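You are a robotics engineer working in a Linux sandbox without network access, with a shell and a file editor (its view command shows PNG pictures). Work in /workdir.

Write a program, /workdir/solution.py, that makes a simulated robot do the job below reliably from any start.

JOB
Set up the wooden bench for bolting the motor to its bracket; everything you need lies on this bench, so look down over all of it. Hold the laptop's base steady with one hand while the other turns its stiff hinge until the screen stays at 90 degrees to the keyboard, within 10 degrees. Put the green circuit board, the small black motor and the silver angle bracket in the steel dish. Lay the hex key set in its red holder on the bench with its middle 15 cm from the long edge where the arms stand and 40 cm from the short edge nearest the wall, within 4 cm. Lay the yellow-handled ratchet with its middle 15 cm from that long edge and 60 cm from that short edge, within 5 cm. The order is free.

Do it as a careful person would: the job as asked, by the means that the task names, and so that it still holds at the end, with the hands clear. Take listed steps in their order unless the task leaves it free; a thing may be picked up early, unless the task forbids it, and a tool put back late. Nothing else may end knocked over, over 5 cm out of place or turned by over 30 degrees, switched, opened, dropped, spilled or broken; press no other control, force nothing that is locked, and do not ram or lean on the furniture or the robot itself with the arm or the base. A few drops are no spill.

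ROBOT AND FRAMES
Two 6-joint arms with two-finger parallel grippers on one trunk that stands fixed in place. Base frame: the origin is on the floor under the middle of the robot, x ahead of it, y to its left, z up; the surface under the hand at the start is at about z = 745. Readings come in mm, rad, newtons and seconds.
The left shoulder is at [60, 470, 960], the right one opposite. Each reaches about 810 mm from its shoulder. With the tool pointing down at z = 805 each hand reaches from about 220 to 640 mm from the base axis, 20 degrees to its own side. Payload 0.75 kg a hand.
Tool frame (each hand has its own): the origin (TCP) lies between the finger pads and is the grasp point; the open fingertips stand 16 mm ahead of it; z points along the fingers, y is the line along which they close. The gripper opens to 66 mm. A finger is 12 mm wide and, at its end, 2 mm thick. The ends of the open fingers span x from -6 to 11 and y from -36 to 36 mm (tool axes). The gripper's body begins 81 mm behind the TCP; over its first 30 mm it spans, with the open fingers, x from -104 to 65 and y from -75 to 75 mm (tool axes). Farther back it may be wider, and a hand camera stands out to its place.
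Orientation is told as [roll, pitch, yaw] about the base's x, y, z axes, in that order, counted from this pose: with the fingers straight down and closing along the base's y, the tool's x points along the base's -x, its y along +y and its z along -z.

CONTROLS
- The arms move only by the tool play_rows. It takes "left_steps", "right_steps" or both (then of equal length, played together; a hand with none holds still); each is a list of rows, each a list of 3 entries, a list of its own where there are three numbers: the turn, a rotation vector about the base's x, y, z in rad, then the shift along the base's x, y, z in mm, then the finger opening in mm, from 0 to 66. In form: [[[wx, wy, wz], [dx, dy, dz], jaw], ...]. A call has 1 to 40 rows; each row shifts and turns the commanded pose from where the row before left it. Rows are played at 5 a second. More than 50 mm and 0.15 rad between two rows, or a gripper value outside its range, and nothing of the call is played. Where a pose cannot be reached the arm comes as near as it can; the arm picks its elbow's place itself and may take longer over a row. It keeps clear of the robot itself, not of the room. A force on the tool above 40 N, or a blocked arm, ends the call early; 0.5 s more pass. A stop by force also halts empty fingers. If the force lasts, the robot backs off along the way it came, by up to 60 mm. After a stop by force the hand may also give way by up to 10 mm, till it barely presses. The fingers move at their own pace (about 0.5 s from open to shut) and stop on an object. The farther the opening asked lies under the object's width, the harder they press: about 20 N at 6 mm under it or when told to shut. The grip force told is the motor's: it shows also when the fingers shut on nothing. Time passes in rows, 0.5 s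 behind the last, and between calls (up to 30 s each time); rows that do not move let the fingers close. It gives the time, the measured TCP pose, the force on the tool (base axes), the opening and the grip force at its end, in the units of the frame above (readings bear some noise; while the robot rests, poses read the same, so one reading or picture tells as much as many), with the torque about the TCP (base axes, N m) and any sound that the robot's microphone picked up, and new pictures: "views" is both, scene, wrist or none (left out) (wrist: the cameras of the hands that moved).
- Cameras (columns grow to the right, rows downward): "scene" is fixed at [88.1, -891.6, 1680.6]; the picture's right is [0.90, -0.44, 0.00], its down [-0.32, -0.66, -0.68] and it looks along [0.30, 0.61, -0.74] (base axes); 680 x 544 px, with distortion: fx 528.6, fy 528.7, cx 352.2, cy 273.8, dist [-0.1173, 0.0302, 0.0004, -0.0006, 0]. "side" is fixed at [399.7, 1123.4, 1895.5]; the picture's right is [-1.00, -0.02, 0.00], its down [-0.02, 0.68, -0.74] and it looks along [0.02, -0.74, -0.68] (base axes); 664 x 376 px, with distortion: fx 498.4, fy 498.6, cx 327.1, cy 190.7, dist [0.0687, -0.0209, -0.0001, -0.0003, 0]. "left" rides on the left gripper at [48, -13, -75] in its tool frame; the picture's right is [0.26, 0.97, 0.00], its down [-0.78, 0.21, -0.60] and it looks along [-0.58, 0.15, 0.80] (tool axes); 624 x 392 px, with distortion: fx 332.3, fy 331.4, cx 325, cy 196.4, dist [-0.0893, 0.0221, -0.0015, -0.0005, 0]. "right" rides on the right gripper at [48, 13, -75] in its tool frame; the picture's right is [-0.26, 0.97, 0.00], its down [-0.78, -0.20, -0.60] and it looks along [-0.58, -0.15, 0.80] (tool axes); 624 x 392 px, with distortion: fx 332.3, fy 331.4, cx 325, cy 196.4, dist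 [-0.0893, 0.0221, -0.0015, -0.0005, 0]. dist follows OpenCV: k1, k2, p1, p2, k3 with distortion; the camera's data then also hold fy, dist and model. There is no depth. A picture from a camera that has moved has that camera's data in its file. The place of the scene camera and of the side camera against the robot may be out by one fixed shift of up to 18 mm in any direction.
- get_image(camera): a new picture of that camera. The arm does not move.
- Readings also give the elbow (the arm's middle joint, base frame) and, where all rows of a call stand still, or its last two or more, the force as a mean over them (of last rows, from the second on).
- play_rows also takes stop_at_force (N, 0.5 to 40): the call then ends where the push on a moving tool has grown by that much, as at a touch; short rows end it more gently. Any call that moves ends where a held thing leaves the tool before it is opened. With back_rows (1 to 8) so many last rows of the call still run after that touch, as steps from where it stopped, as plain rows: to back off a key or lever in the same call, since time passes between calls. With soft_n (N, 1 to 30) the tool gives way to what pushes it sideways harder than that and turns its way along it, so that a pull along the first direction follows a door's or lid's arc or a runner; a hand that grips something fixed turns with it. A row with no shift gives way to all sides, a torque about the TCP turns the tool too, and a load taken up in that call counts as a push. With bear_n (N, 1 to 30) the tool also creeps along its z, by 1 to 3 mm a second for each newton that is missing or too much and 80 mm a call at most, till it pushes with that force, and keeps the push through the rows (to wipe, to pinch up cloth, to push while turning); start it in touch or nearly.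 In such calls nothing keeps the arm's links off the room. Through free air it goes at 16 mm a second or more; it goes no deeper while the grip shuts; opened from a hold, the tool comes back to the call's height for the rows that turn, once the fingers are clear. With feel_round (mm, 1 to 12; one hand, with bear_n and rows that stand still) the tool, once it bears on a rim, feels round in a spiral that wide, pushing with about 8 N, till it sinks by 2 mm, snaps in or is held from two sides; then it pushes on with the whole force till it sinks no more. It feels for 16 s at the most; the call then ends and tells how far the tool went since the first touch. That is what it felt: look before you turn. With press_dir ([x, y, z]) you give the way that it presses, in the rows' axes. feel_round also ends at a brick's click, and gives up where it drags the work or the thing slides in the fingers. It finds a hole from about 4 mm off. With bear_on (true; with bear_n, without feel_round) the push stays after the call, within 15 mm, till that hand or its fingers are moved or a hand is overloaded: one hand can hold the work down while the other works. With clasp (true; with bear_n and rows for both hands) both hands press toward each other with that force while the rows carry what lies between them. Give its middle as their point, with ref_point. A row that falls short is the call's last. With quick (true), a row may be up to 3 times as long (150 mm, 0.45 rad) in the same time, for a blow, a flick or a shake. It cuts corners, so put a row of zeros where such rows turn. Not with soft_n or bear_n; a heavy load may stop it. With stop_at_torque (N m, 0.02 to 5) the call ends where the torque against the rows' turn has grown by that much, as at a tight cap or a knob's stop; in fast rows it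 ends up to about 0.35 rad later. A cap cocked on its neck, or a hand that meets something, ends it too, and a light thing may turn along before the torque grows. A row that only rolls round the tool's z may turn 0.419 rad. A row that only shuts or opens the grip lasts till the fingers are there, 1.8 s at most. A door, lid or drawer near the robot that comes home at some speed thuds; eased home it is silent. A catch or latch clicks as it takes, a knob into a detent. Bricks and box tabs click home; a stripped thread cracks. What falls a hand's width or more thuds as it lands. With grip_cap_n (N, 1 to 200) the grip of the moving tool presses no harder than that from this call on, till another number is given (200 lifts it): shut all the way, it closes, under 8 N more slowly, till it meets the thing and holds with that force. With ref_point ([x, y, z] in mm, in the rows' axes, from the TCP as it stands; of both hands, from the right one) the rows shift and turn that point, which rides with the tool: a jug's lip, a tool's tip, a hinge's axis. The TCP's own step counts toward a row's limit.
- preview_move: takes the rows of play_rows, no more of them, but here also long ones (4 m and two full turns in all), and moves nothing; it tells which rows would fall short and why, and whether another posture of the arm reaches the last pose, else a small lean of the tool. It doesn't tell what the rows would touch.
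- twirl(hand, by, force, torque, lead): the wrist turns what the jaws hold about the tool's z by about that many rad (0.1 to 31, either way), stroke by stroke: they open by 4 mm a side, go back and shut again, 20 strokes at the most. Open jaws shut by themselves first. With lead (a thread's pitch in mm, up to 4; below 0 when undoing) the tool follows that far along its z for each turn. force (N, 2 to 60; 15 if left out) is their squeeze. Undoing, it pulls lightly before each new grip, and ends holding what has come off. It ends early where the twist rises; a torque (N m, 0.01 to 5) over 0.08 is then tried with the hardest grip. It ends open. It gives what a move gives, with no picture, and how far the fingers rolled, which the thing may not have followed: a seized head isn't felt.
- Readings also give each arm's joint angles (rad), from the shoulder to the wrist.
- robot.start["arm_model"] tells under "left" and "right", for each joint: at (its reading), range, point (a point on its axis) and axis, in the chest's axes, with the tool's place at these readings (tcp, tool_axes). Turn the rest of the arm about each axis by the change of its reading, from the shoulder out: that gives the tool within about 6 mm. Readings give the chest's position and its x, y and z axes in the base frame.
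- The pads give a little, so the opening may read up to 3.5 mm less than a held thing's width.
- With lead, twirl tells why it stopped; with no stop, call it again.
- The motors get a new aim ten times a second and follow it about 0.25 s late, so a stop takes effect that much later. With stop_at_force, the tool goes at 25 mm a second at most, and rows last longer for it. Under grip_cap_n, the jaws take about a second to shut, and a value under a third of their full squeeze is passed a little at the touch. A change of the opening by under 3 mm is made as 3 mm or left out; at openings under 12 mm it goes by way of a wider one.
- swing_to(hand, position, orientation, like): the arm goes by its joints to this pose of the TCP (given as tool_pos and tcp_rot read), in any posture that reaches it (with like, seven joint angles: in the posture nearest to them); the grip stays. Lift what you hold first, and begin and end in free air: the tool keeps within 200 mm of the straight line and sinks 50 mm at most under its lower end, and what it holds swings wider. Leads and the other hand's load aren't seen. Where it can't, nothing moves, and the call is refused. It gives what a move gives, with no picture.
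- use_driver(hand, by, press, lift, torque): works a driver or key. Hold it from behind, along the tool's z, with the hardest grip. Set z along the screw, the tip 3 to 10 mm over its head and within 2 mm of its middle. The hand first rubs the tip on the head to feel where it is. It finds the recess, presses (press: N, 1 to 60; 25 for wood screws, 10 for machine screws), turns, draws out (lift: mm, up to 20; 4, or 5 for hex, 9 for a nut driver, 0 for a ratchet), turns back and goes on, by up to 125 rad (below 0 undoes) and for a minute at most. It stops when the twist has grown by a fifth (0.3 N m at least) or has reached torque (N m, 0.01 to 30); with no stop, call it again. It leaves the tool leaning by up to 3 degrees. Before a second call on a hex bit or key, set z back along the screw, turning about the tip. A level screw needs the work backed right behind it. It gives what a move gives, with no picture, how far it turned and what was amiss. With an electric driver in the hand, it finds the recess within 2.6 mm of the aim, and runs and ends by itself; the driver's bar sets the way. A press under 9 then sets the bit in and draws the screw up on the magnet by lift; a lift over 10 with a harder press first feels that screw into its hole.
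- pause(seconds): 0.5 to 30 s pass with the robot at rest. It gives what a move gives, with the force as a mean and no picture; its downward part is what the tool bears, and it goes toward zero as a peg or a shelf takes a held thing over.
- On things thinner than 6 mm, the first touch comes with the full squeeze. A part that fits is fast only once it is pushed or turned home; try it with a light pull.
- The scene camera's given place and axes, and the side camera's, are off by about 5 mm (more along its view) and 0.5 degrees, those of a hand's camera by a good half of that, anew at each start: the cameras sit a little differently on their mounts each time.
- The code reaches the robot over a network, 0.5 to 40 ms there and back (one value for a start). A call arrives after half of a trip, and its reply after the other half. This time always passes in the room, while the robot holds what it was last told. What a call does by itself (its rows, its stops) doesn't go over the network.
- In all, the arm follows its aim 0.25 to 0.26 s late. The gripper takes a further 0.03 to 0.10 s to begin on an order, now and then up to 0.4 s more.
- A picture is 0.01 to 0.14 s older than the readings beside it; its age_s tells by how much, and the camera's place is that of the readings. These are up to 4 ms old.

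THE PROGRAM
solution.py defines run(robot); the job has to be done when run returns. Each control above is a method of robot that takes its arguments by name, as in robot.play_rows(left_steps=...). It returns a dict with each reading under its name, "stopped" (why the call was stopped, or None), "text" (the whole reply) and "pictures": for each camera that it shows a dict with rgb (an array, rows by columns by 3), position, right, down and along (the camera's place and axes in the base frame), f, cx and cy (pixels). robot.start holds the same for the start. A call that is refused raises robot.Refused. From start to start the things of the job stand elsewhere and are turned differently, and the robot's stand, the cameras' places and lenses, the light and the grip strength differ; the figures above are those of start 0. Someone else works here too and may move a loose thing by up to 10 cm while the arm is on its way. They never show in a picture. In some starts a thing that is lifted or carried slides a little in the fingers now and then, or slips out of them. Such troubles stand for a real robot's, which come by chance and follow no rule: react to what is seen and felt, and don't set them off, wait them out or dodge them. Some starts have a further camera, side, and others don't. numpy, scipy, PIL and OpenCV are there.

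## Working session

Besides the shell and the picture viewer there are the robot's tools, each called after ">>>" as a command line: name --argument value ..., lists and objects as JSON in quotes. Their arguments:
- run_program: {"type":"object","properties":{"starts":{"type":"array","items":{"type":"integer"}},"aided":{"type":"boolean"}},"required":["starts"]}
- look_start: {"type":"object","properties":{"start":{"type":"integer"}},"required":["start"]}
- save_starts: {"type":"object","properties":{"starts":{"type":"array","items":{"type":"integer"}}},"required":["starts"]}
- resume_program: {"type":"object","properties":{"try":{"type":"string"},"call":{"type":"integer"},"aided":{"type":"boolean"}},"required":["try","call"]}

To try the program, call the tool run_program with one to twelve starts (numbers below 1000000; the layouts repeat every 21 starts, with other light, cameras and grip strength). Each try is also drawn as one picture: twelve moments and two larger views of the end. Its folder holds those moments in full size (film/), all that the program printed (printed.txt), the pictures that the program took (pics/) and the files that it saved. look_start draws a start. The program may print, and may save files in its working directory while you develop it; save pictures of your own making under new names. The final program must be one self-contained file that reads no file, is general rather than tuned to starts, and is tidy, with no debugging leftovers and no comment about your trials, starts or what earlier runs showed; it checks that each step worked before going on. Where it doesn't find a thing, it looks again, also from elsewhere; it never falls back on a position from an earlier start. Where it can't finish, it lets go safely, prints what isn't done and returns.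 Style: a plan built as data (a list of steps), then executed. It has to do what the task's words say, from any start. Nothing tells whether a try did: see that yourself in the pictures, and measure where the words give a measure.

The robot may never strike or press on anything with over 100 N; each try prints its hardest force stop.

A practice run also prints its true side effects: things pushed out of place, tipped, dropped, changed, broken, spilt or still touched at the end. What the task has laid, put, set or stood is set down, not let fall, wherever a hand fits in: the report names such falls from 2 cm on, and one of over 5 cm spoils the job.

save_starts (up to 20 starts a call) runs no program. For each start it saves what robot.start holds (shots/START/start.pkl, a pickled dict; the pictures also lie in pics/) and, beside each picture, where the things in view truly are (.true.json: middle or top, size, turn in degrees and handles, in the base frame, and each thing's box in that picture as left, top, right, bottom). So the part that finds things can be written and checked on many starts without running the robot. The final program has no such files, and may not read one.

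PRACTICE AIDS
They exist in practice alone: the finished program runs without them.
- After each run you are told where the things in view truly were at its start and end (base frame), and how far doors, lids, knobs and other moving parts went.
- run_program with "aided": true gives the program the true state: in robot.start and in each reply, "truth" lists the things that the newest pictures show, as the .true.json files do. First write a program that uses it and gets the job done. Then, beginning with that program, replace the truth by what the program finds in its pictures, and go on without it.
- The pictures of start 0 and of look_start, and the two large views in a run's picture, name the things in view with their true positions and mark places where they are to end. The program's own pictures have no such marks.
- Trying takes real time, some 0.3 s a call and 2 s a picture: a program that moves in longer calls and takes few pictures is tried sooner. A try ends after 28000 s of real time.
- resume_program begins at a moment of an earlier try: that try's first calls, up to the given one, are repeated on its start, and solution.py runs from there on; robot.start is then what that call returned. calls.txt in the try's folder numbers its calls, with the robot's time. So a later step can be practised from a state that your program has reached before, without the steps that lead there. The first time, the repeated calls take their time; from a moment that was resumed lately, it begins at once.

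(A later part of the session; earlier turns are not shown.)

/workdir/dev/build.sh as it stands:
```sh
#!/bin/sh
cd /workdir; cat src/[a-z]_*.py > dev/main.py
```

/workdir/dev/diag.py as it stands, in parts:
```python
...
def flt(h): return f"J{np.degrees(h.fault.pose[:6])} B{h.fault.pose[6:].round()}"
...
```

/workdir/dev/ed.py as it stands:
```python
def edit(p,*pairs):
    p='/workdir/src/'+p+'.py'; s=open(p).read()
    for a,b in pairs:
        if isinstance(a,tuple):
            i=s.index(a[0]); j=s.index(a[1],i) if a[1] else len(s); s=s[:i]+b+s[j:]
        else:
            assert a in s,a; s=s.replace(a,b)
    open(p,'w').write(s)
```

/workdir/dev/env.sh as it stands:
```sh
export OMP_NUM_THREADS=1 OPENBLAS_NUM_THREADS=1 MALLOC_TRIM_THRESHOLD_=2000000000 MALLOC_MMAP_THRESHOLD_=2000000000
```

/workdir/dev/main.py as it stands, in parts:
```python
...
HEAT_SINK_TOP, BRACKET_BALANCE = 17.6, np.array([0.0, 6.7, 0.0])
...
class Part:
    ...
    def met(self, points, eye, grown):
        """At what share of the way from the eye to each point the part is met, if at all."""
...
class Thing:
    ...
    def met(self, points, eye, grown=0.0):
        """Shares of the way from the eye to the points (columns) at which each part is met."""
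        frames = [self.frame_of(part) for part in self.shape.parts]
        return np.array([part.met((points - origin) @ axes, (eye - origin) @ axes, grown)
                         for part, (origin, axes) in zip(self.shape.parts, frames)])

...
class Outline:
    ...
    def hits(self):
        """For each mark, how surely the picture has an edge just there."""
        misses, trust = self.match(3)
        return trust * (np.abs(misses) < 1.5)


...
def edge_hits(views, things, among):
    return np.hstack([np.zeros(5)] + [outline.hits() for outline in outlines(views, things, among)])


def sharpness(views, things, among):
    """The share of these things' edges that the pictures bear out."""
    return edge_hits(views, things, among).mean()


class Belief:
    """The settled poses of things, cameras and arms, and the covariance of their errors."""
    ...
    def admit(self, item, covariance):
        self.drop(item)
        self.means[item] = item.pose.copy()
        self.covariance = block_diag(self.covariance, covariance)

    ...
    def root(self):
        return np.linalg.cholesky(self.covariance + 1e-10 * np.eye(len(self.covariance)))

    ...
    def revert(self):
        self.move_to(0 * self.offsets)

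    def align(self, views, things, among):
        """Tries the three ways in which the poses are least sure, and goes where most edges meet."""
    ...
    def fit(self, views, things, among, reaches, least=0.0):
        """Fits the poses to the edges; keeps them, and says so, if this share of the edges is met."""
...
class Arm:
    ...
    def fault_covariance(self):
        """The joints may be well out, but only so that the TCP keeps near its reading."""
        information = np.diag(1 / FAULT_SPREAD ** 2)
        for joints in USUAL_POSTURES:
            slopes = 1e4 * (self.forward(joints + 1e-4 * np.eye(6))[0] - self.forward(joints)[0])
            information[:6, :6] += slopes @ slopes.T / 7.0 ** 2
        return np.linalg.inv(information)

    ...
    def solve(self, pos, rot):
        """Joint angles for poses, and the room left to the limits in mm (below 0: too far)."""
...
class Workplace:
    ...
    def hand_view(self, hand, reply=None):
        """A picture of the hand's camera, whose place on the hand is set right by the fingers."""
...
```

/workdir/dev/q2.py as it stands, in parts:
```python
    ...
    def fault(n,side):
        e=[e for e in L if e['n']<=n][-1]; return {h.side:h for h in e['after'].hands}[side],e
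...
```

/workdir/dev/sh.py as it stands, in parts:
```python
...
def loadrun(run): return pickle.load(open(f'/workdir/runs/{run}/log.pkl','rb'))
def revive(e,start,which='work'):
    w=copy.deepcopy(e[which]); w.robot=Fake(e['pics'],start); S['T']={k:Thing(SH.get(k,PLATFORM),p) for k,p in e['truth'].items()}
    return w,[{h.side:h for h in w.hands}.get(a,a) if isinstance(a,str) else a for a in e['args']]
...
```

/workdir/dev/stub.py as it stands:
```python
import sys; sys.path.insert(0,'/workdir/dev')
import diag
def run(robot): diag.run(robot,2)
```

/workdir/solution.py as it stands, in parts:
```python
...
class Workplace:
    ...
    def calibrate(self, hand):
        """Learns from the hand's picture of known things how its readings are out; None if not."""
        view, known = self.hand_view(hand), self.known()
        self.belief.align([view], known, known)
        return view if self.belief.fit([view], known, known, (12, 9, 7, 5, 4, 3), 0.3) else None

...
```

```bash
cd /workdir/dev && . ./env.sh && python q2.py 2>/dev/null | grep "angle" | cut -c1-120 | sort -k17,17 -k18,18 | awk '{print}' | head -120; grep -n "least\b" ../src/c_view.py; grep -n "\.fit(" ../src/*.py | cut -c1-170
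```

```text
027_start280 angle b lean 14 high 3 z 787.0 tilt 90 
027_start281 angle b lean 14 high 3 z 785.0 tilt 4 
026_start266 angle b lean 14 high -3 z 782.0 tilt 0 motor 37 est 36 rel -180 bracket at -6,3
020_start27 angle b lean 14 high -1 z 782.0 tilt 0 motor 37 est 43 rel -90 bracket at -0,-15
021_start17 angle b lean 0 high 2 z 784.0 tilt 3 motor 37 est 43 rel -90 bracket at 2,-9
021_start38 angle b lean 0 high -3 z 782.0 tilt 0 motor 37 est 38 rel -90 bracket at -1,-6
021_start59 angle b lean 0 high -4 z 782.0 tilt 0 motor 37 est 37 rel -90 bracket at 6,-6
022_start101 angle b lean 0 high -3 z 782.0 tilt 0 motor 35 est 37 rel -90 bracket at 0,-8
022_start122 angle b lean 0 high -4 z 782.0 tilt 0 motor 39 est 42 rel -90 bracket at 9,-8
022_start17 angle b lean 0 high 6 z 785.0 tilt 5 motor 42 est 42 rel -90 bracket at -2,-9
022_start80 angle b lean 0 high -3 z 782.0 tilt 0 motor 40 est 43 rel -90 bracket at 4,-11
025_start235 angle b lean 0 high 3 z 785.0 tilt 5 motor 41 est 42 rel -90 bracket at 10,-9
025_start237 angle b lean 14 high 1 z 785.0 tilt 5 motor 38 est 42 rel -90 bracket at -1,-9
025_start241 angle b lean 14 high 0 z 784.0 tilt 4 motor 41 est 39 rel -90 bracket at 7,-8
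025_start248 angle b lean 0 high -8 z 777.0 tilt 34 motor 35 est 37 rel -90 bracket at 5,-1
026_start263 angle b lean 14 high 1 z 782.0 tilt 0 motor 34 est 35 rel -90 bracket at 6,-6
026_start265 angle b lean 0 high 3 z 782.0 tilt 0 motor 38 est 38 rel -90 bracket at 1,-6
027_start279 angle b lean 14 high -3 z 782.0 tilt 0 motor 37 est 40 rel -90 bracket at 2,-15
027_start290 angle b lean 0 high 3 z 782.0 tilt 0 motor 38 est 37 rel -90 bracket at -4,-0
027_start311 angle b lean 0 high -3 z 782.0 tilt 0 motor 38 est 40 rel -90 bracket at -12,-5
027_start332 angle b lean 0 high -2 z 782.0 tilt 0 motor 40 est 45 rel -90 bracket at 4,-7
033_start315 angle b lean 29 high -2 z 782.0 tilt 0 motor 36 est 35 rel -90 bracket at 12,-9
033_start395 angle b lean 0 high -4 z 782.0 tilt 0 motor 41 est 38 rel -90 bracket at -1,-9
025_start231 angle b lean 14 high 1 z 782.0 tilt 0 motor 40 est 42 rel 0 bracket at -4,0
025_start232 angle b lean 0 high 0 z 784.0 tilt 4 motor 40 est 42 rel 0 bracket at -2,0
025_start239 angle b lean 14 high -1 z 782.0 tilt 0 motor 38 est 43 rel 0 bracket at -5,3
025_start240 angle b lean 27 high -0 z 783.0 tilt 2 motor 40 est 39 rel 0 bracket at -3,1
026_start267 angle b lean 27 high -0 z 782.0 tilt 0 motor 35 est 43 rel 0 bracket at -4,6
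026_start271 angle b lean 40 high 2 z 782.0 tilt 0 motor 41 est 37 rel 0 bracket at -1,4
026_start273 angle b lean 14 high 0 z 782.0 tilt 0 motor 38 est 40 rel 0 bracket at -8,-2
026_start274 angle b lean 0 high -3 z 782.0 tilt 0 motor 38 est 39 rel 0 bracket at -5,4
027_start282 angle b lean 27 high 3 z 782.0 tilt 0 motor 36 est 37 rel 0 bracket at 2,1
033_start316 angle b lean 0 high -3 z 782.0 tilt 0 motor 39 est 41 rel 0 bracket at -1,1
033_start322 angle b lean 14 high 4 z 784.0 tilt 4 motor 37 est 41 rel 0 bracket at -6,-1
033_start323 angle b lean 14 high -0 z 782.0 tilt 0 motor 39 est 42 rel 0 bracket at -5,-1
033_start324 angle b lean 27 high -2 z 782.0 tilt 0 motor 40 est 40 rel 0 bracket at -0,4
026_start270 angle b lean 27 high 4 z 782.0 tilt 0 motor 38 est 39 rel 180 bracket at -6,2
027_start283 angle b lean 14 high 2 z 784.0 tilt 4 motor 40 est 44 rel 180 bracket at 3,3
020_start38 angle b lean 27 high 1 z 784.0 tilt 4 motor 40 est 42 rel 90 bracket at -11,-3
021_start79 angle b lean 14 high -4 z 782.0 tilt 0 motor 38 est 37 rel 90 bracket at -9,-5
025_start233 angle b lean 27 high 1 z 782.0 tilt 0 motor 37 est 41 rel 90 bracket at 9,-2
025_start234 angle b lean 40 high 0 z 782.0 tilt 0 motor 36 est 35 rel 90 bracket at -13,-6
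025_start236 angle b lean 14 high 2 z 785.0 tilt 5 motor 41 est 42 rel 90 bracket at -12,-12
025_start238 angle b lean 14 high 1 z 784.0 tilt 4 motor 40 est 42 rel 90 bracket at 4,-7
026_start264 angle b lean 0 high 2 z 782.0 tilt 0 motor 38 est 37 rel 90 bracket at 6,-8
026_start268 angle b lean 14 high -4 z 782.0 tilt 0 motor 39 est 39 rel 90 bracket at -7,-9
026_start269 angle b lean 0 high -6 z 782.0 tilt 0 motor 38 est 40 rel 90 bracket at -7,-5
026_start272 angle b lean 0 high 3 z 784.0 tilt 4 motor 39 est 36 rel 90 bracket at 3,-3
027_start275 angle b lean 27 high 1 z 782.0 tilt 0 motor 39 est 40 rel 90 bracket at -14,-6
027_start276 angle b lean 40 high -2 z 782.0 tilt 0 motor 38 est 39 rel 90 bracket at -10,-5
027_start277 angle b lean 0 high 1 z 784.0 tilt 5 motor 42 est 40 rel 90 bracket at 1,-4
027_start278 angle b lean 14 high 1 z 784.0 tilt 4 motor 38 est 39 rel 90 bracket at 3,-7
028_start285 angle b lean 0 high -23 z 784.0 tilt 4 motor 42 est 39 rel 90 bracket at 10,-6
028_start286 angle b lean 0 high -24 z 782.0 tilt 0 motor 39 est 43 rel 90 bracket at -13,-11
028_start287 angle b lean 0 high -23 z 784.0 tilt 4 motor 39 est 44 rel 90 bracket at -15,-8
028_start288 angle b lean 27 high -21 z 782.0 tilt 18 motor 37 est 41 rel 90 bracket at -16,-16
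033_start314 angle b lean 0 high -0 z 784.0 tilt 4 motor 38 est 40 rel 90 bracket at 4,-4
033_start317 angle b lean 27 high 10 z 794.0 tilt 38 motor 35 est 42 rel 90 bracket at 13,2
033_start318 angle b lean 40 high -2 z 782.0 tilt 0 motor 34 est 37 rel 90 bracket at -10,-6
033_start319 angle b lean 0 high 1 z 784.0 tilt 4 motor 46 est 55 rel 90 bracket at 4,-8
033_start320 angle b lean 14 high 2 z 784.0 tilt 4 motor 42 est 42 rel 90 bracket at 8,-7
033_start321 angle b lean 14 high 2 z 784.0 tilt 3 motor 37 est 47 rel 90 bracket at 1,-4
239:        """Tries the three ways in which the poses are least sure, and goes where most edges meet."""
258:    def fit(self, views, things, among, reaches, least=0.0):
277:        if least and sharpness(views, things, among) < least:
../src/c_view.py:399:        floating.fit([view], [thing], known + [thing], (9, 6, 4, 3))
../src/g_world.py:110:            Belief({mount: spread(0.008, 10)}).fit([view], platform, platform, (8, 6, 4, 3))
../src/g_world.py:123:        return view if self.belief.fit([view], known, known, (12, 9, 7, 5, 4, 3), 0.3) else None
../src/g_world.py:168:            self.belief.fit(views, [thing], self.known(), (6, 5, 4, 3))
../src/g_world.py:175:            Belief({thing: leeway(thing.shape, 6)}).fit(views, [thing], known + [thing], (4, 3))
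../src/g_world.py:243:        self.belief.fit(views, others + [thing], self.known(), (9, 7, 5, 4, 3))
../src/g_world.py:265:            Belief({found: leeway(shape, 6)}).fit(views, [found], known + [found], (6, 4, 3))
```

```bash
cd /workdir/dev && . ./env.sh && python - <<'E'
from ed import edit
edit('f_moves',("spots = [-3, -6 * side, HEAT_SINK_TOP]","spots = [-3, -10 * side, HEAT_SINK_TOP]"))
edit('c_view',
("""    def entries(self, item):""","""    def fork(self):
        twin = Belief({})
        twin.means, twin.covariance = dict(self.means), self.covariance.copy()
        return twin

    def entries(self, item):"""),
("""    def fit(self, views, things, among, reaches, least=0.0):
        \"\"\"Fits the poses to the edges; keeps them, and says so, if this share of the edges is met.\"\"\"""",
"""    def fit(self, views, things, among, reaches):
        \"\"\"Fits the poses to the edges, sought within each of these reaches in turn, and settles them.\"\"\""""),
("""        if least and sharpness(views, things, among) < least:
            self.revert()
            return False
""",""),
("""        self.covariance = root @ np.linalg.solve(information, root.T)
        return True
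""","""        self.covariance = root @ np.linalg.solve(information, root.T)
"""))
edit('g_world',
("""        view, known = self.hand_view(hand), self.known()
        self.belief.align([view], known, known)
        return view if self.belief.fit([view], known, known, (12, 9, 7, 5, 4, 3), 0.3) else None
""","""        def hits(belief):
            belief.revert()
            belief.align([view], known, known)
            belief.fit([view], known, known, (12, 9, 7, 5, 4, 3))
            return edge_hits([view], known, known)

        view, known = self.hand_view(hand), self.known()
        refined, fresh = self.belief.fork(), self.belief.fork()
        hand.fault.pose = np.zeros_like(hand.fault.pose)        # what was learned before may be wrong
        fresh.admit(hand.fault, hand.fault_covariance())
        refined_hits, fresh_hits = hits(refined), hits(fresh)
        if fresh_hits.mean() > max(0.5, refined_hits.mean() + 0.1 + 15 / len(fresh_hits)):
            self.belief = fresh
        elif refined_hits.mean() > 0.3:
            self.belief = refined
        else:
            view = None
        self.belief.revert()
        return view
"""))
E
sh build.sh 2>/dev/null || (cd .. && sh dev/build.sh); cd /workdir && diff dev/main.py dev/solution_030.py; awk 'length>112' dev/main.py | wc -l; cat dev/q3a.txt dev/q3b.txt | awk '$9>0.5 && $9>$7+0.1+15/$5' | cut -c1-90
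```

```text
484,488d483
<     def fork(self):
<         twin = Belief({})
<         twin.means, twin.covariance = dict(self.means), self.covariance.copy()
<         return twin
< 
542,543c537,538
<     def fit(self, views, things, among, reaches):
<         """Fits the poses to the edges, sought within each of these reaches in turn, and settles them."""
---
>     def fit(self, views, things, among, reaches, least=0.0):
>         """Fits the poses to the edges; keeps them, and says so, if this share of the edges is met."""
560a556,558
>         if least and sharpness(views, things, among) < least:
>             self.revert()
>             return False
562a561
>         return True
1214c1213
<         spots = [-3, -10 * side, HEAT_SINK_TOP] - about(2, yaws) @ BRACKET_BALANCE
---
>         spots = [-3, -6 * side, HEAT_SINK_TOP] - about(2, yaws) @ BRACKET_BALANCE
1375,1380d1373
<         def hits(belief):
<             belief.revert()
<             belief.align([view], known, known)
<             belief.fit([view], known, known, (12, 9, 7, 5, 4, 3))
<             return edge_hits([view], known, known)
< 
1382,1393c1375,1376
<         refined, fresh = self.belief.fork(), self.belief.fork()
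<         hand.fault.pose = np.zeros_like(hand.fault.pose)        # what was learned before may be wrong
<         fresh.admit(hand.fault, hand.fault_covariance())
<         refined_hits, fresh_hits = hits(refined), hits(fresh)
<         if fresh_hits.mean() > max(0.5, refined_hits.mean() + 0.1 + 15 / len(fresh_hits)):
<             self.belief = fresh
<         elif refined_hits.mean() > 0.3:
<             self.belief = refined
<         else:
<             view = None
<         self.belief.revert()
<         return view
---
>         self.belief.align([view], known, known)
>         return view if self.belief.fit([view], known, known, (12, 9, 7, 5, 4, 3), 0.3) else None
0
025_start232 5 l n 311 inc 0.76 fresh 0.91 dp 2 drot 0.2 [-0.6  0.6 -0.5  1.3  1.7 -1.1] [
033_start319 12 l n 474 inc 0.50 fresh 0.77 dp 23 drot 2.6 [-0.3  1.2 -1.3  0.4  2.1 -1.3]
033_start319 18 l n 607 inc 0.36 fresh 0.60 dp 21 drot 2.3 [-0.2  0.5 -0.7  0.1  1.4 -0.9]
033_start319 41 l n 521 inc 0.46 fresh 0.74 dp 27 drot 2.4 [-0.3  0.8 -1.2  0.2  2.  -1.3]
033_start319 105 l n 431 inc 0.49 fresh 0.64 dp 12 drot 1.1 [-0.5 -0.5  1.1  0.6 -0.5 -1.4
033_start321 17 r n 558 inc 0.30 fresh 0.59 dp 10 drot 3.8 [ 1.1  0.1 -0.3 -2.8  0.4  3.8]
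033_start321 19 r n 789 inc 0.38 fresh 0.51 dp 16 drot 3.2 [ 1.   0.1 -0.3 -2.8  0.3  3.3]
033_start321 27 r n 774 inc 0.29 fresh 0.57 dp 10 drot 3.4 [ 1.5  0.6 -1.  -3.6  1.   3.7]
033_start321 33 r n 191 inc 0.30 fresh 0.69 dp 23 drot 2.9 [ 0.8 -0.1  0.3 -2.3  0.   1.7]
033_start321 39 r n 167 inc 0.35 fresh 0.67 dp 21 drot 2.6 [ 0.7 -0.1  0.4 -2.  -0.3  1.3]
033_start321 45 r n 167 inc 0.32 fresh 0.69 dp 19 drot 2.5 [ 0.8 -0.2  0.4 -2.4 -0.1  1.8]
033_start321 51 r n 170 inc 0.28 fresh 0.70 dp 24 drot 2.7 [ 0.7  0.   0.3 -2.2 -0.   1.6]
033_start321 57 r n 179 inc 0.36 fresh 0.67 dp 21 drot 2.4 [ 0.8 -0.1  0.4 -2.4 -0.1  1.8]
033_start321 63 r n 165 inc 0.36 fresh 0.67 dp 24 drot 2.5 [ 0.7  0.   0.3 -1.9 -0.2  1.2]
033_start321 69 r n 159 inc 0.38 fresh 0.73 dp 19 drot 2.4 [ 0.8 -0.1  0.4 -2.5 -0.2  1.8]
033_start321 78 r n 179 inc 0.25 fresh 0.65 dp 19 drot 2.0 [ 0.7 -0.2  0.5 -2.3 -0.3  1.9]
033_start321 87 r n 179 inc 0.26 fresh 0.67 dp 20 drot 2.1 [ 0.7 -0.2  0.5 -2.3 -0.3  1.9]
033_start321 96 r n 186 inc 0.30 fresh 0.71 dp 18 drot 2.1 [ 0.8 -0.3  0.6 -2.4 -0.3  1.9]
033_start321 134 r n 770 inc 0.29 fresh 0.61 dp 10 drot 2.1 [ 1.5 -0.4  0.2 -2.9 -0.5  3.9
025_start233 11 r n 221 inc 0.59 fresh 0.76 dp 2 drot 0.8 [ 2.6  0.2  0.1 -6.3 -0.  -3.8] 
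025_start239 11 r n 192 inc 0.49 fresh 0.73 dp 5 drot 0.3 [-0.2 -0.4  0.5  0.6 -0.3  0.6] 
026_start263 13 r n 240 inc 0.39 fresh 0.66 dp 7 drot 0.6 [ 0.6 -0.4  0.7 -1.7 -1.2 -2.9] 
026_start271 13 r n 144 inc 0.34 fresh 0.70 dp 12 drot 0.6 [-0.4 -0.3  0.4  0.6 -0.1 -1.8]
027_start279 15 r n 164 inc 0.46 fresh 0.69 dp 7 drot 1.7 [ 0.8 -0.3  0.7 -2.3 -0.4  1.9] 
027_start281 14 l n 827 inc 0.27 fresh 0.76 dp 4 drot 4.4 [-0.  -0.6  0.9  0.9 -1.5 -3.4] 
027_start281 16 l n 640 inc 0.37 fresh 0.71 dp 16 drot 4.5 [-0.6 -0.2 -0.1  1.6 -0.4 -3.8]
```

```bash
cd /workdir/dev && . ./env.sh && python - <<'E'
from ed import edit
edit('g_world',
("""        if fresh_hits.mean() > max(0.5, refined_hits.mean() + 0.1 + 15 / len(fresh_hits)):
""","""        margin = 0.1 + 15 / len(fresh_hits)                     # few edges can meet by chance
        if fresh_hits.mean() > max(0.5, refined_hits.mean() + margin):
"""))
E
cd /workdir && sh dev/build.sh && cd dev && cat > q4.py <<'E'
from sh import *
np.set_printoptions(suppress=True,precision=1,linewidth=200)
L,C,st=loadrun('033_start321')
for e in [e for e in L if e['call']=='calibrate'][:12]:
    w,(h,)=revive(e,st); v=w.calibrate(h)
    print(e['n'],h.side,v and round(sharpness([v],w.known(),w.known()),2),flt(h),np.abs(w.belief.offsets).max())
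E
python q4.py && sed 's/diag.run(robot,2)/diag.run(robot,2,scene_only=True)/' stub.py > ../solution.py && cat ../solution.py
```

```text
6 left 0.69 J[-0.9 -0.2  0.1  2.2 -0.   1.1] B[-3.  0.  1.] 0.0
9 right 0.3 J[-0.5  0.4 -0.9  1.1  2.1  2.2] B[-7.  1.  2.] 0.0
12 left 0.73 J[-1.  -0.2  0.2  2.2 -0.   1.1] B[-3. -0.  0.] 0.0
15 right None J[-0.5  0.4 -0.9  1.2  2.1  2.2] B[-7.  2.  2.] 0.0
17 right 0.59 J[ 1.1  0.1 -0.3 -2.8  0.4  3.8] B[-3.  1.  1.] 0.0
19 right 0.51 J[ 1.   0.1 -0.3 -2.8  0.3  3.3] B[1. 1. 1.] 0.0
22 left 0.65 J[-0.8 -0.3  0.2  2.2  0.1  1.2] B[-3. -0.  0.] 0.0
25 right None J[-1.9 -1.3 -0.6  0.3  2.3  1.2] B[1. 7. 6.] 0.0
27 right 0.57 J[ 1.5  0.6 -1.  -3.6  1.   3.7] B[-3.  3.  2.] 0.0
29 right 0.54 J[-1.2 -0.8 -1.1 -0.5  2.1  1.9] B[-5.  8.  6.] 0.0
33 right 0.69 J[ 0.8 -0.1  0.3 -2.3  0.   1.7] B[-1. -2.  1.] 0.0
39 right 0.67 J[ 0.7 -0.1  0.4 -2.  -0.3  1.3] B[-1. -1. -0.] 0.0
import sys; sys.path.insert(0,'/workdir/dev')
import diag
def run(robot): diag.run(robot,2,scene_only=True)
```

>>> run_program --starts '[321,317,319,325,326,327]' --aided true

```text
start 321: the program ran to its end; ended at 372 s after 134 calls; force stops 0; side effects: none; picture: runs/034_start321/film.png
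truly, at the start (base frame, mm): laptop middle [606.0, -140.0, 754.0], turned -90.0 degrees; laptop lid middle [409.0, -141.0, 857.0], turned to 130.3 degrees (shut 0.0, open 135.0); driver board middle [288.0, 7.0, 754.0], turned 90.0 degrees; steel parts dish middle [481.0, 279.0, 767.0], turned 2.0 degrees; stepper motor middle [331.0, -82.0, 774.0], turned -132.0 degrees; angle bracket middle [358.0, 11.0, 760.0], turned 2.0 degrees; hex key set middle [265.0, 230.0, 759.0], turned 175.0 degrees; packing bench top [525.0, -75.0, 745.0], turned -90.0 degrees; ratchet middle [394.0, -325.0, 761.0], turned 65.0 degrees
truly, at the end (base frame, mm): laptop middle [606.0, -140.0, 754.0], turned -90.0 degrees; laptop lid middle [482.0, -141.0, 886.0], turned to 91.4 degrees (shut 0.0, open 135.0); driver board middle [483.0, 267.0, 758.0], turned -164.0 degrees; steel parts dish middle [480.0, 275.0, 767.0], turned 1.0 degrees; stepper motor middle [475.0, 305.0, 779.0], turned -167.0 degrees; angle bracket middle [486.0, 243.0, 779.0], turned -73.0 degrees; hex key set middle [351.0, 49.0, 759.0], turned -91.0 degrees; packing bench top [525.0, -75.0, 745.0], turned -90.0 degrees; ratchet middle [354.0, -151.0, 761.0], turned -60.0 degrees
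truly, parts that move: laptop lid turns from 0 (shut) to 135 (open) degrees: 130.3 at the start, 91.4 to 130.5 on the way, 91.4 at the end; laptop power button slides from 0 (shut) to 2 (open) mm: -0 at the start, -0 to -0 on the way, -0 at the end
[134 364s] end; cpu 131 wall 610

start 317: the program ran to its end; ended at 551 s after 227 calls; force stops 0; side effects: none; picture: runs/034_start317/film.png
truly, at the start (base frame, mm): laptop middle [715.0, -204.0, 754.0], turned -94.0 degrees; laptop lid middle [519.0, -191.0, 857.0], turned to 130.3 degrees (shut 0.0, open 135.0); driver board middle [357.0, -182.0, 754.0], turned 80.0 degrees; steel parts dish middle [553.0, 153.0, 767.0], turned 111.0 degrees; stepper motor middle [450.0, -321.0, 774.0], turned 113.0 degrees; angle bracket middle [505.0, -254.0, 760.0], turned 92.0 degrees; hex key set middle [343.0, 40.0, 759.0], turned -52.0 degrees; ratchet middle [325.0, -471.0, 761.0], turned 165.0 degrees
truly, at the end (base frame, mm): laptop middle [715.0, -204.0, 754.0], turned -94.0 degrees; laptop lid middle [590.0, -196.0, 886.0], turned to 91.9 degrees (shut 0.0, open 135.0); driver board middle [542.0, 154.0, 758.0], turned -90.0 degrees; steel parts dish middle [553.0, 153.0, 767.0], turned 111.0 degrees; stepper motor middle [579.0, 153.0, 779.0], turned 179.0 degrees; angle bracket middle [534.0, 148.0, 782.0], turned -1.0 degrees; hex key set middle [399.0, -95.0, 759.0], turned 180.0 degrees; packing bench top [575.0, -225.0, 745.0], turned -90.0 degrees; ratchet middle [401.0, -303.0, 761.0], turned -135.0 degrees
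truly, parts that move: laptop lid turns from 0 (shut) to 135 (open) degrees: 130.3 at the start, 91.9 to 130.5 on the way, 91.9 at the end; laptop power button slides from 0 (shut) to 2 (open) mm: -0 at the start, -0 to -0 on the way, -0 at the end
[74 210s] !! put the motor in the dish: what the right hand held has slipped
[87 242s] !! put the motor in the dish: the motor lies otherwise than planned
[89 247s] !! put the motor in the dish: the motor lies otherwise than planned
[196 475s] !! lay the ratchet at its place: what the right hand held has slipped
[227 544s] end; cpu 139 wall 842

start 319: the program ran to its end; ended at 491 s after 185 calls; force stops 1, the hardest at 40 N; side effects: none; picture: runs/034_start319/film.png
truly, at the start (base frame, mm): laptop middle [669.0, -113.0, 754.0], turned -8.0 degrees; laptop lid middle [641.0, -308.0, 857.0], turned to 130.3 degrees (shut 0.0, open 135.0); driver board middle [370.0, 81.0, 754.0], turned -39.0 degrees; steel parts dish middle [548.0, 253.0, 767.0], turned 147.0 degrees; stepper motor middle [375.0, -264.0, 774.0], turned -124.0 degrees; angle bracket middle [390.0, -163.0, 760.0], turned 70.0 degrees; hex key set middle [230.0, 274.0, 759.0], turned -74.0 degrees; packing bench top [525.0, -75.0, 745.0], turned -90.0 degrees; ratchet middle [391.0, -413.0, 761.0], turned 38.0 degrees; laptop power button middle [506.0, -191.0, 764.0], slid to -0.0 (shut 0.0, open 2.0)
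truly, at the end (base frame, mm): laptop middle [669.0, -113.0, 754.0], turned -8.0 degrees; laptop lid middle [651.0, -238.0, 886.0], turned to 92.7 degrees (shut 0.0, open 135.0); driver board middle [557.0, 264.0, 760.0], turned -30.0 degrees; steel parts dish middle [550.0, 253.0, 767.0], turned 147.0 degrees; stepper motor middle [534.0, 233.0, 779.0], turned -121.0 degrees; angle bracket middle [571.0, 281.0, 783.0], turned 56.0 degrees; hex key set middle [348.0, 56.0, 759.0], turned 52.0 degrees; packing bench top [525.0, -75.0, 745.0], turned -90.0 degrees; ratchet middle [339.0, -144.0, 761.0], turned -121.0 degrees
truly, parts that move: laptop lid turns from 0 (shut) to 135 (open) degrees: 130.3 at the start, 92.7 to 130.6 on the way, 92.7 at the end; laptop power button slides from 0 (shut) to 2 (open) mm: -0 at the start, -0 to -0 on the way, -0 at the end
[131 340s] !! lay the hex key set at its place: the fingers have missed the hex key set: they are 41 mm apart
[160 420s] !! lay the ratchet at its place: the fingers have missed the ratchet: they are 44 mm apart
[185 483s] end; cpu 155 wall 804

start 325: the program ran to its end; ended at 458 s after 173 calls; force stops 0; side effects: none; picture: runs/034_start325/film.png
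truly, at the start (base frame, mm): laptop middle [606.0, -92.0, 754.0], turned -174.0 degrees; laptop lid middle [587.0, 104.0, 857.0], turned to 130.3 degrees (shut 0.0, open 135.0); driver board middle [223.0, -11.0, 754.0], turned -136.0 degrees; steel parts dish middle [461.0, 178.0, 767.0], turned -89.0 degrees; stepper motor middle [225.0, -223.0, 774.0], turned -35.0 degrees; angle bracket middle [360.0, -81.0, 760.0], turned -163.0 degrees; hex key set middle [254.0, 214.0, 759.0], turned -17.0 degrees; packing bench top [475.0, -125.0, 745.0], turned -90.0 degrees; ratchet middle [281.0, -356.0, 761.0], turned -36.0 degrees
truly, at the end (base frame, mm): laptop middle [606.0, -92.0, 754.0], turned -174.0 degrees; laptop lid middle [594.0, 34.0, 886.0], turned to 92.6 degrees (shut 0.0, open 135.0); driver board middle [472.0, 176.0, 759.0], turned -89.0 degrees; steel parts dish middle [461.0, 177.0, 767.0], turned -89.0 degrees; stepper motor middle [432.0, 177.0, 779.0], turned 89.0 degrees; angle bracket middle [484.0, 173.0, 784.0], turned 0.0 degrees; hex key set middle [299.0, -4.0, 759.0], turned 90.0 degrees; packing bench top [475.0, -125.0, 745.0], turned -90.0 degrees; ratchet middle [301.0, -202.0, 761.0], turned 59.0 degrees
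truly, parts that move: laptop lid turns from 0 (shut) to 135 (open) degrees: 130.3 at the start, 92.6 to 130.6 on the way, 92.6 at the end; laptop power button slides from 0 (shut) to 2 (open) mm: -0 at the start, -0 to -0 on the way, -0 at the end
[65 198s] !! put the motor in the dish: the motor is not where it was
[173 450s] end; cpu 131 wall 698

start 326: the program ran to its end; ended at 1615 s after 500 calls; force stops 0; side effects: none; picture: runs/034_start326/film.png
truly, at the start (base frame, mm): laptop middle [612.0, -245.0, 754.0], turned -87.0 degrees; laptop lid middle [415.0, -254.0, 857.0], turned to 130.3 degrees (shut 0.0, open 135.0); driver board middle [310.0, -30.0, 754.0], turned -83.0 degrees; steel parts dish middle [418.0, 280.0, 767.0], turned -170.0 degrees; stepper motor middle [385.0, -174.0, 774.0], turned -113.0 degrees; angle bracket middle [395.0, -84.0, 760.0], turned -139.0 degrees; hex key set middle [317.0, 124.0, 759.0], turned -109.0 degrees; packing bench top [475.0, -125.0, 745.0], turned -90.0 degrees; ratchet middle [306.0, -402.0, 761.0], turned -30.0 degrees
truly, at the end (base frame, mm): laptop middle [612.0, -245.0, 754.0], turned -87.0 degrees; laptop lid middle [408.0, -254.0, 851.0], turned to 135.0 degrees (shut 0.0, open 135.0); driver board middle [410.0, 289.0, 758.0], turned -134.0 degrees; steel parts dish middle [417.0, 282.0, 767.0], turned -169.0 degrees; stepper motor middle [385.0, -174.0, 774.0], turned -113.0 degrees; angle bracket middle [395.0, -84.0, 760.0], turned -139.0 degrees; hex key set middle [302.0, -5.0, 759.0], turned 60.0 degrees; packing bench top [475.0, -125.0, 745.0], turned -90.0 degrees; ratchet middle [306.0, -402.0, 761.0], turned -30.0 degrees
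truly, parts that move: laptop lid turns from 0 (shut) to 135 (open) degrees: 130.3 at the start, 130.3 to 135 on the way, 135 at the end; laptop power button slides from 0 (shut) to 2 (open) mm: -0 at the start, -0 to -0 on the way, -0 at the end
screen to 90 degrees: no clear way for the left hand
[307 983s] !! turn the laptop's screen to 90 degrees: no clear way for the left hand
[310 995s] !! put the motor in the dish: no way to reach the motor and its place
[317 1013s] !! put the motor in the dish: no way to reach the motor and its place
[324 1029s] !! put the angle bracket in the dish: no way to reach the angle bracket and its place
[331 1046s] !! put the angle bracket in the dish: no way to reach the angle bracket and its place
[338 1064s] !! lay the ratchet at its place: no way to reach the ratchet and its place
[345 1088s] !! lay the ratchet at its place: no way to reach the ratchet and its place
[360 1143s] !! turn the laptop's screen to 90 degrees: no clear way for the left hand
[369 1171s] !! turn the laptop's screen to 90 degrees: no clear way for the left hand
[378 1200s] !! turn the laptop's screen to 90 degrees: no clear way for the left hand
[387 1231s] !! turn the laptop's screen to 90 degrees: no clear way for the left hand
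[396 1261s] !! turn the laptop's screen to 90 degrees: no clear way for the left hand
[405 1295s] !! turn the laptop's screen to 90 degrees: no clear way for the left hand
[414 1328s] !! turn the laptop's screen to 90 degrees: no clear way for the left hand
[423 1358s] !! turn the laptop's screen to 90 degrees: no clear way for the left hand
[432 1389s] !! turn the laptop's screen to 90 degrees: no clear way for the left hand
[441 1419s] !! turn the laptop's screen to 90 degrees: no clear way for the left hand
[450 1449s] !! turn the laptop's screen to 90 degrees: no clear way for the left hand
[459 1481s] !! turn the laptop's screen to 90 degrees: no clear way for the left hand
[462 1492s] !! put the motor in the dish: no way to reach the motor and its place
[469 1511s] !! put the motor in the dish: no way to reach the motor and its place
[476 1528s] !! put the angle bracket in the dish: no way to reach the angle bracket and its place
[483 1547s] !! put the angle bracket in the dish: no way to reach the angle bracket and its place
[490 1567s] !! lay the ratchet at its place: no way to reach the ratchet and its place
[497 1593s] !! lay the ratchet at its place: no way to reach the ratchet and its place
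[500 1607s] !! NOT DONE: turn the laptop's screen to 90 degrees
[500 1607s] !! NOT DONE: put the motor in the dish
[500 1607s] !! NOT DONE: put the angle bracket in the dish
[500 1607s] !! NOT DONE: lay the ratchet at its place
[500 1607s] end; cpu 847 wall 2505

start 327: the program ran to its end; ended at 435 s after 167 calls; force stops 0; side effects: none; picture: runs/034_start327/film.png
truly, at the start (base frame, mm): laptop middle [668.0, -111.0, 754.0], turned -4.0 degrees; laptop lid middle [654.0, -307.0, 857.0], turned to 130.3 degrees (shut 0.0, open 135.0); driver board middle [297.0, 40.0, 754.0], turned -2.0 degrees; steel parts dish middle [484.0, 144.0, 767.0], turned -123.0 degrees; stepper motor middle [214.0, -81.0, 774.0], turned -6.0 degrees; angle bracket middle [399.0, -101.0, 760.0], turned -116.0 degrees; hex key set middle [313.0, 181.0, 759.0], turned 111.0 degrees; packing bench top [475.0, -25.0, 745.0], turned -90.0 degrees; ratchet middle [257.0, -375.0, 761.0], turned -109.0 degrees; laptop power button middle [511.0, -200.0, 764.0], slid to -0.0 (shut 0.0, open 2.0)
truly, at the end (base frame, mm): laptop middle [668.0, -111.0, 754.0], turned -4.0 degrees; laptop lid middle [660.0, -227.0, 886.0], turned to 87.7 degrees (shut 0.0, open 135.0); driver board middle [496.0, 150.0, 759.0], turned -45.0 degrees; steel parts dish middle [488.0, 143.0, 767.0], turned -123.0 degrees; stepper motor middle [470.0, 122.0, 779.0], turned -41.0 degrees; angle bracket middle [506.0, 153.0, 784.0], turned 45.0 degrees; hex key set middle [298.0, 97.0, 759.0], turned 75.0 degrees; packing bench top [475.0, -25.0, 745.0], turned -90.0 degrees; ratchet middle [294.0, -107.0, 761.0], turned 119.0 degrees
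truly, parts that move: laptop lid turns from 0 (shut) to 135 (open) degrees: 130.3 at the start, 87.7 to 130.6 on the way, 87.7 at the end; laptop power button slides from 0 (shut) to 2 (open) mm: -0 at the start, -0 to -0 on the way, -0 at the end
[167 426s] end; cpu 142 wall 745
```

```bash
cd /workdir && cp dev/solution_030.py solution.py && head -60 runs/034_start326/log.txt | cut -c1-200
```

```text
[4 10s]  measure lap:1,-1,-0°,lid131/130
[4 10s] furniture 1 ben:3,-2,0° lap:1,-1,-0°,lid131/130
[6 28s]   calibrate l 0.68 J[-0.4 -0.2 -0.2  0.8 -0.1  3.2] B[-2. -1.  2.] [ 0.6 -0.6 -2.2] ben:-1,-1,0° lap:-2,-1,-0°,lid131/130
[9 36s]   calibrate r 0.63 J[ 1.1 -0.7  1.3 -2.1 -1.4 -1.9] B[-0.  5. -2.] [ 1.8  4.7 -3.3] ben:-2,-4,-0° lap:-3,-1,-0°,lid131/130
[9 36s] loose 3 dis:-3,-2,0° key:-2,-0,1° boa:-1,-2,-0° rat:-3,2,0° mot:-1,3,0° bra:-1,-2,-3°
[9 36s] lid holder right [ 663. -398.  776.] lean 50 spot [-103.3  210.     0. ] lean 80
[11 49s]  measure lap:-3,-1,-0°,lid131/130
[12 49s]   calibrate r 0.58 J[ 0.4 -1.4  1.9 -1.8 -1.5 -2.5] B[ 2.  5. -3.] [ 1.8  4.7 -3.3] ben:-2,-3,-0° lap:-3,-1,-0°,lid131/130
[15 63s] !! turn the laptop's screen to 90 degrees: no clear way for the left hand
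[16 71s]   let go right [ 671. -399.  781.] 12.0
[18 74s] lid holder right [ 663. -397.  776.] lean 50 spot [-103.3  210.     0. ] lean 80
[20 77s]  measure lap:-3,-1,-0°,lid131/131
[21 77s]   calibrate r 0.74 J[ 0.5 -1.4  1.9 -1.8 -1.4 -2.5] B[ 2.  5. -3.] [ 1.8  4.7 -3.3] ben:-1,-2,-0° lap:-2,-0,-0°,lid131/131
[24 92s] !! turn the laptop's screen to 90 degrees: no clear way for the left hand
[25 100s]   let go right [ 672. -395.  781.] 12.0
[27 104s] lid holder right [ 663. -396.  776.] lean 50 spot [-103.3  210.     0. ] lean 80
[29 106s]  measure lap:-2,-0,-0°,lid131/131
[30 106s]   calibrate r 0.73 J[ 0.5 -1.4  1.8 -1.8 -1.4 -2.5] B[ 2.  4. -3.] [ 1.8  4.7 -3.3] ben:-1,-2,-0° lap:-2,0,-0°,lid131/131
[33 120s] !! turn the laptop's screen to 90 degrees: no clear way for the left hand
[34 127s]   let go right [ 671. -395.  782.] 12.0
[36 131s] lid holder right [ 693. -395.  776.] lean 50 spot [-103.3  210.     0. ] lean 80
[38 133s]  measure lap:-2,0,-0°,lid131/131
[39 133s]   calibrate r 0.74 J[ 0.5 -1.3  1.7 -1.9 -1.2 -2.6] B[ 2.  4. -3.] [ 1.8  4.7 -3.3] ben:-1,-1,-0° lap:-2,1,-0°,lid131/131
[42 147s] !! turn the laptop's screen to 90 degrees: no clear way for the left hand
[43 155s]   let go right [ 702. -392.  782.] 12.0
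[45 159s] lid holder right [ 693. -394.  776.] lean 50 spot [-103.3  210.     0. ] lean 80
[47 161s]  measure lap:-2,1,-0°,lid132/132
[48 161s]   calibrate r 0.71 J[ 0.4 -1.3  1.7 -2.  -1.1 -2.6] B[ 2.  4. -3.] [ 1.8  4.7 -3.3] ben:-0,-1,-0° lap:-2,1,-0°,lid132/132
[51 175s] !! turn the laptop's screen to 90 degrees: no clear way for the left hand
[52 182s]   let go right [ 703. -394.  782.] 12.0
[54 186s] lid holder right [ 693. -394.  776.] lean 50 spot [-103.3  210.     0. ] lean 80
[56 188s]  measure lap:-2,1,-0°,lid132/132
[57 188s]   calibrate r 0.73 J[ 0.4 -1.3  1.6 -1.9 -1.1 -2.6] B[ 2.  4. -3.] [ 1.8  4.7 -3.3] ben:-0,-1,-0° lap:-2,1,-0°,lid132/132
[60 202s] !! turn the laptop's screen to 90 degrees: no clear way for the left hand
[61 209s]   let go right [ 698. -393.  782.] 12.0
[63 213s] lid holder right [ 693. -394.  776.] lean 50 spot [-103.3  210.     0. ] lean 80
[65 215s]  measure lap:-2,1,-0°,lid132/132
[66 215s]   calibrate r 0.74 J[ 0.5 -1.3  1.6 -1.9 -1.  -2.6] B[ 1.  4. -3.] [ 1.8  4.7 -3.3] ben:-0,-1,-0° lap:-2,1,-0°,lid132/132
[69 230s] !! turn the laptop's screen to 90 degrees: no clear way for the left hand
[70 237s]   let go right [ 700. -397.  782.] 12.0
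[72 240s] lid holder right [ 693. -394.  776.] lean 50 spot [-103.3  210.     0. ] lean 80
[74 243s]  measure lap:-2,1,-0°,lid132/133
[75 243s]   calibrate r 0.74 J[ 0.4 -1.3  1.6 -1.9 -1.  -2.6] B[ 1.  4. -3.] [ 1.8  4.7 -3.3] ben:-0,-1,-0° lap:-2,1,-0°,lid132/133
[78 258s] !! turn the laptop's screen to 90 degrees: no clear way for the left hand
[79 266s]   let go right [ 700. -391.  782.] 12.0
[81 270s] lid holder right [ 693. -394.  776.] lean 50 spot [-103.3  210.     0. ] lean 80
[83 272s]  measure lap:-2,1,-0°,lid133/133
[84 272s]   calibrate r 0.76 J[ 0.5 -1.3  1.6 -1.9 -1.  -2.6] B[ 1.  4. -4.] [ 1.8  4.7 -3.3] ben:-0,-1,-0° lap:-2,1,-0°,lid133/133
[87 287s] !! turn the laptop's screen to 90 degrees: no clear way for the left hand
[88 295s]   let go right [ 699. -392.  781.] 12.0
[90 299s] lid holder right [ 693. -394.  776.] lean 50 spot [-103.3  210.     0. ] lean 80
[92 301s]  measure lap:-2,1,-0°,lid133/134
[93 301s]   calibrate r 0.75 J[ 0.4 -1.3  1.6 -1.9 -1.  -2.7] B[ 2.  4. -4.] [ 1.8  4.7 -3.3] ben:-0,-1,-0° lap:-2,1,-0°,lid133/134
[96 317s] !! turn the laptop's screen to 90 degrees: no clear way for the left hand
[97 326s]   let go right [ 700. -392.  782.] 12.0
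[99 330s] lid holder right [ 663. -395.  776.] lean 50 spot [-103.3  210.     0. ] lean 80
[101 332s]  measure lap:-2,1,-0°,lid134/134
[102 332s]   calibrate r 0.67 J[ 0.4 -1.3  1.6 -1.9 -1.  -2.6] B[ 1.  4. -4.] [ 1.8  4.7 -3.3] ben:-0,-1,-0° lap:-2,1,-0°,lid134/134
[105 349s] !! turn the laptop's screen to 90 degrees: no clear way for the left hand
[106 358s]   let go right [ 671. -397.  781.] 12.0
```

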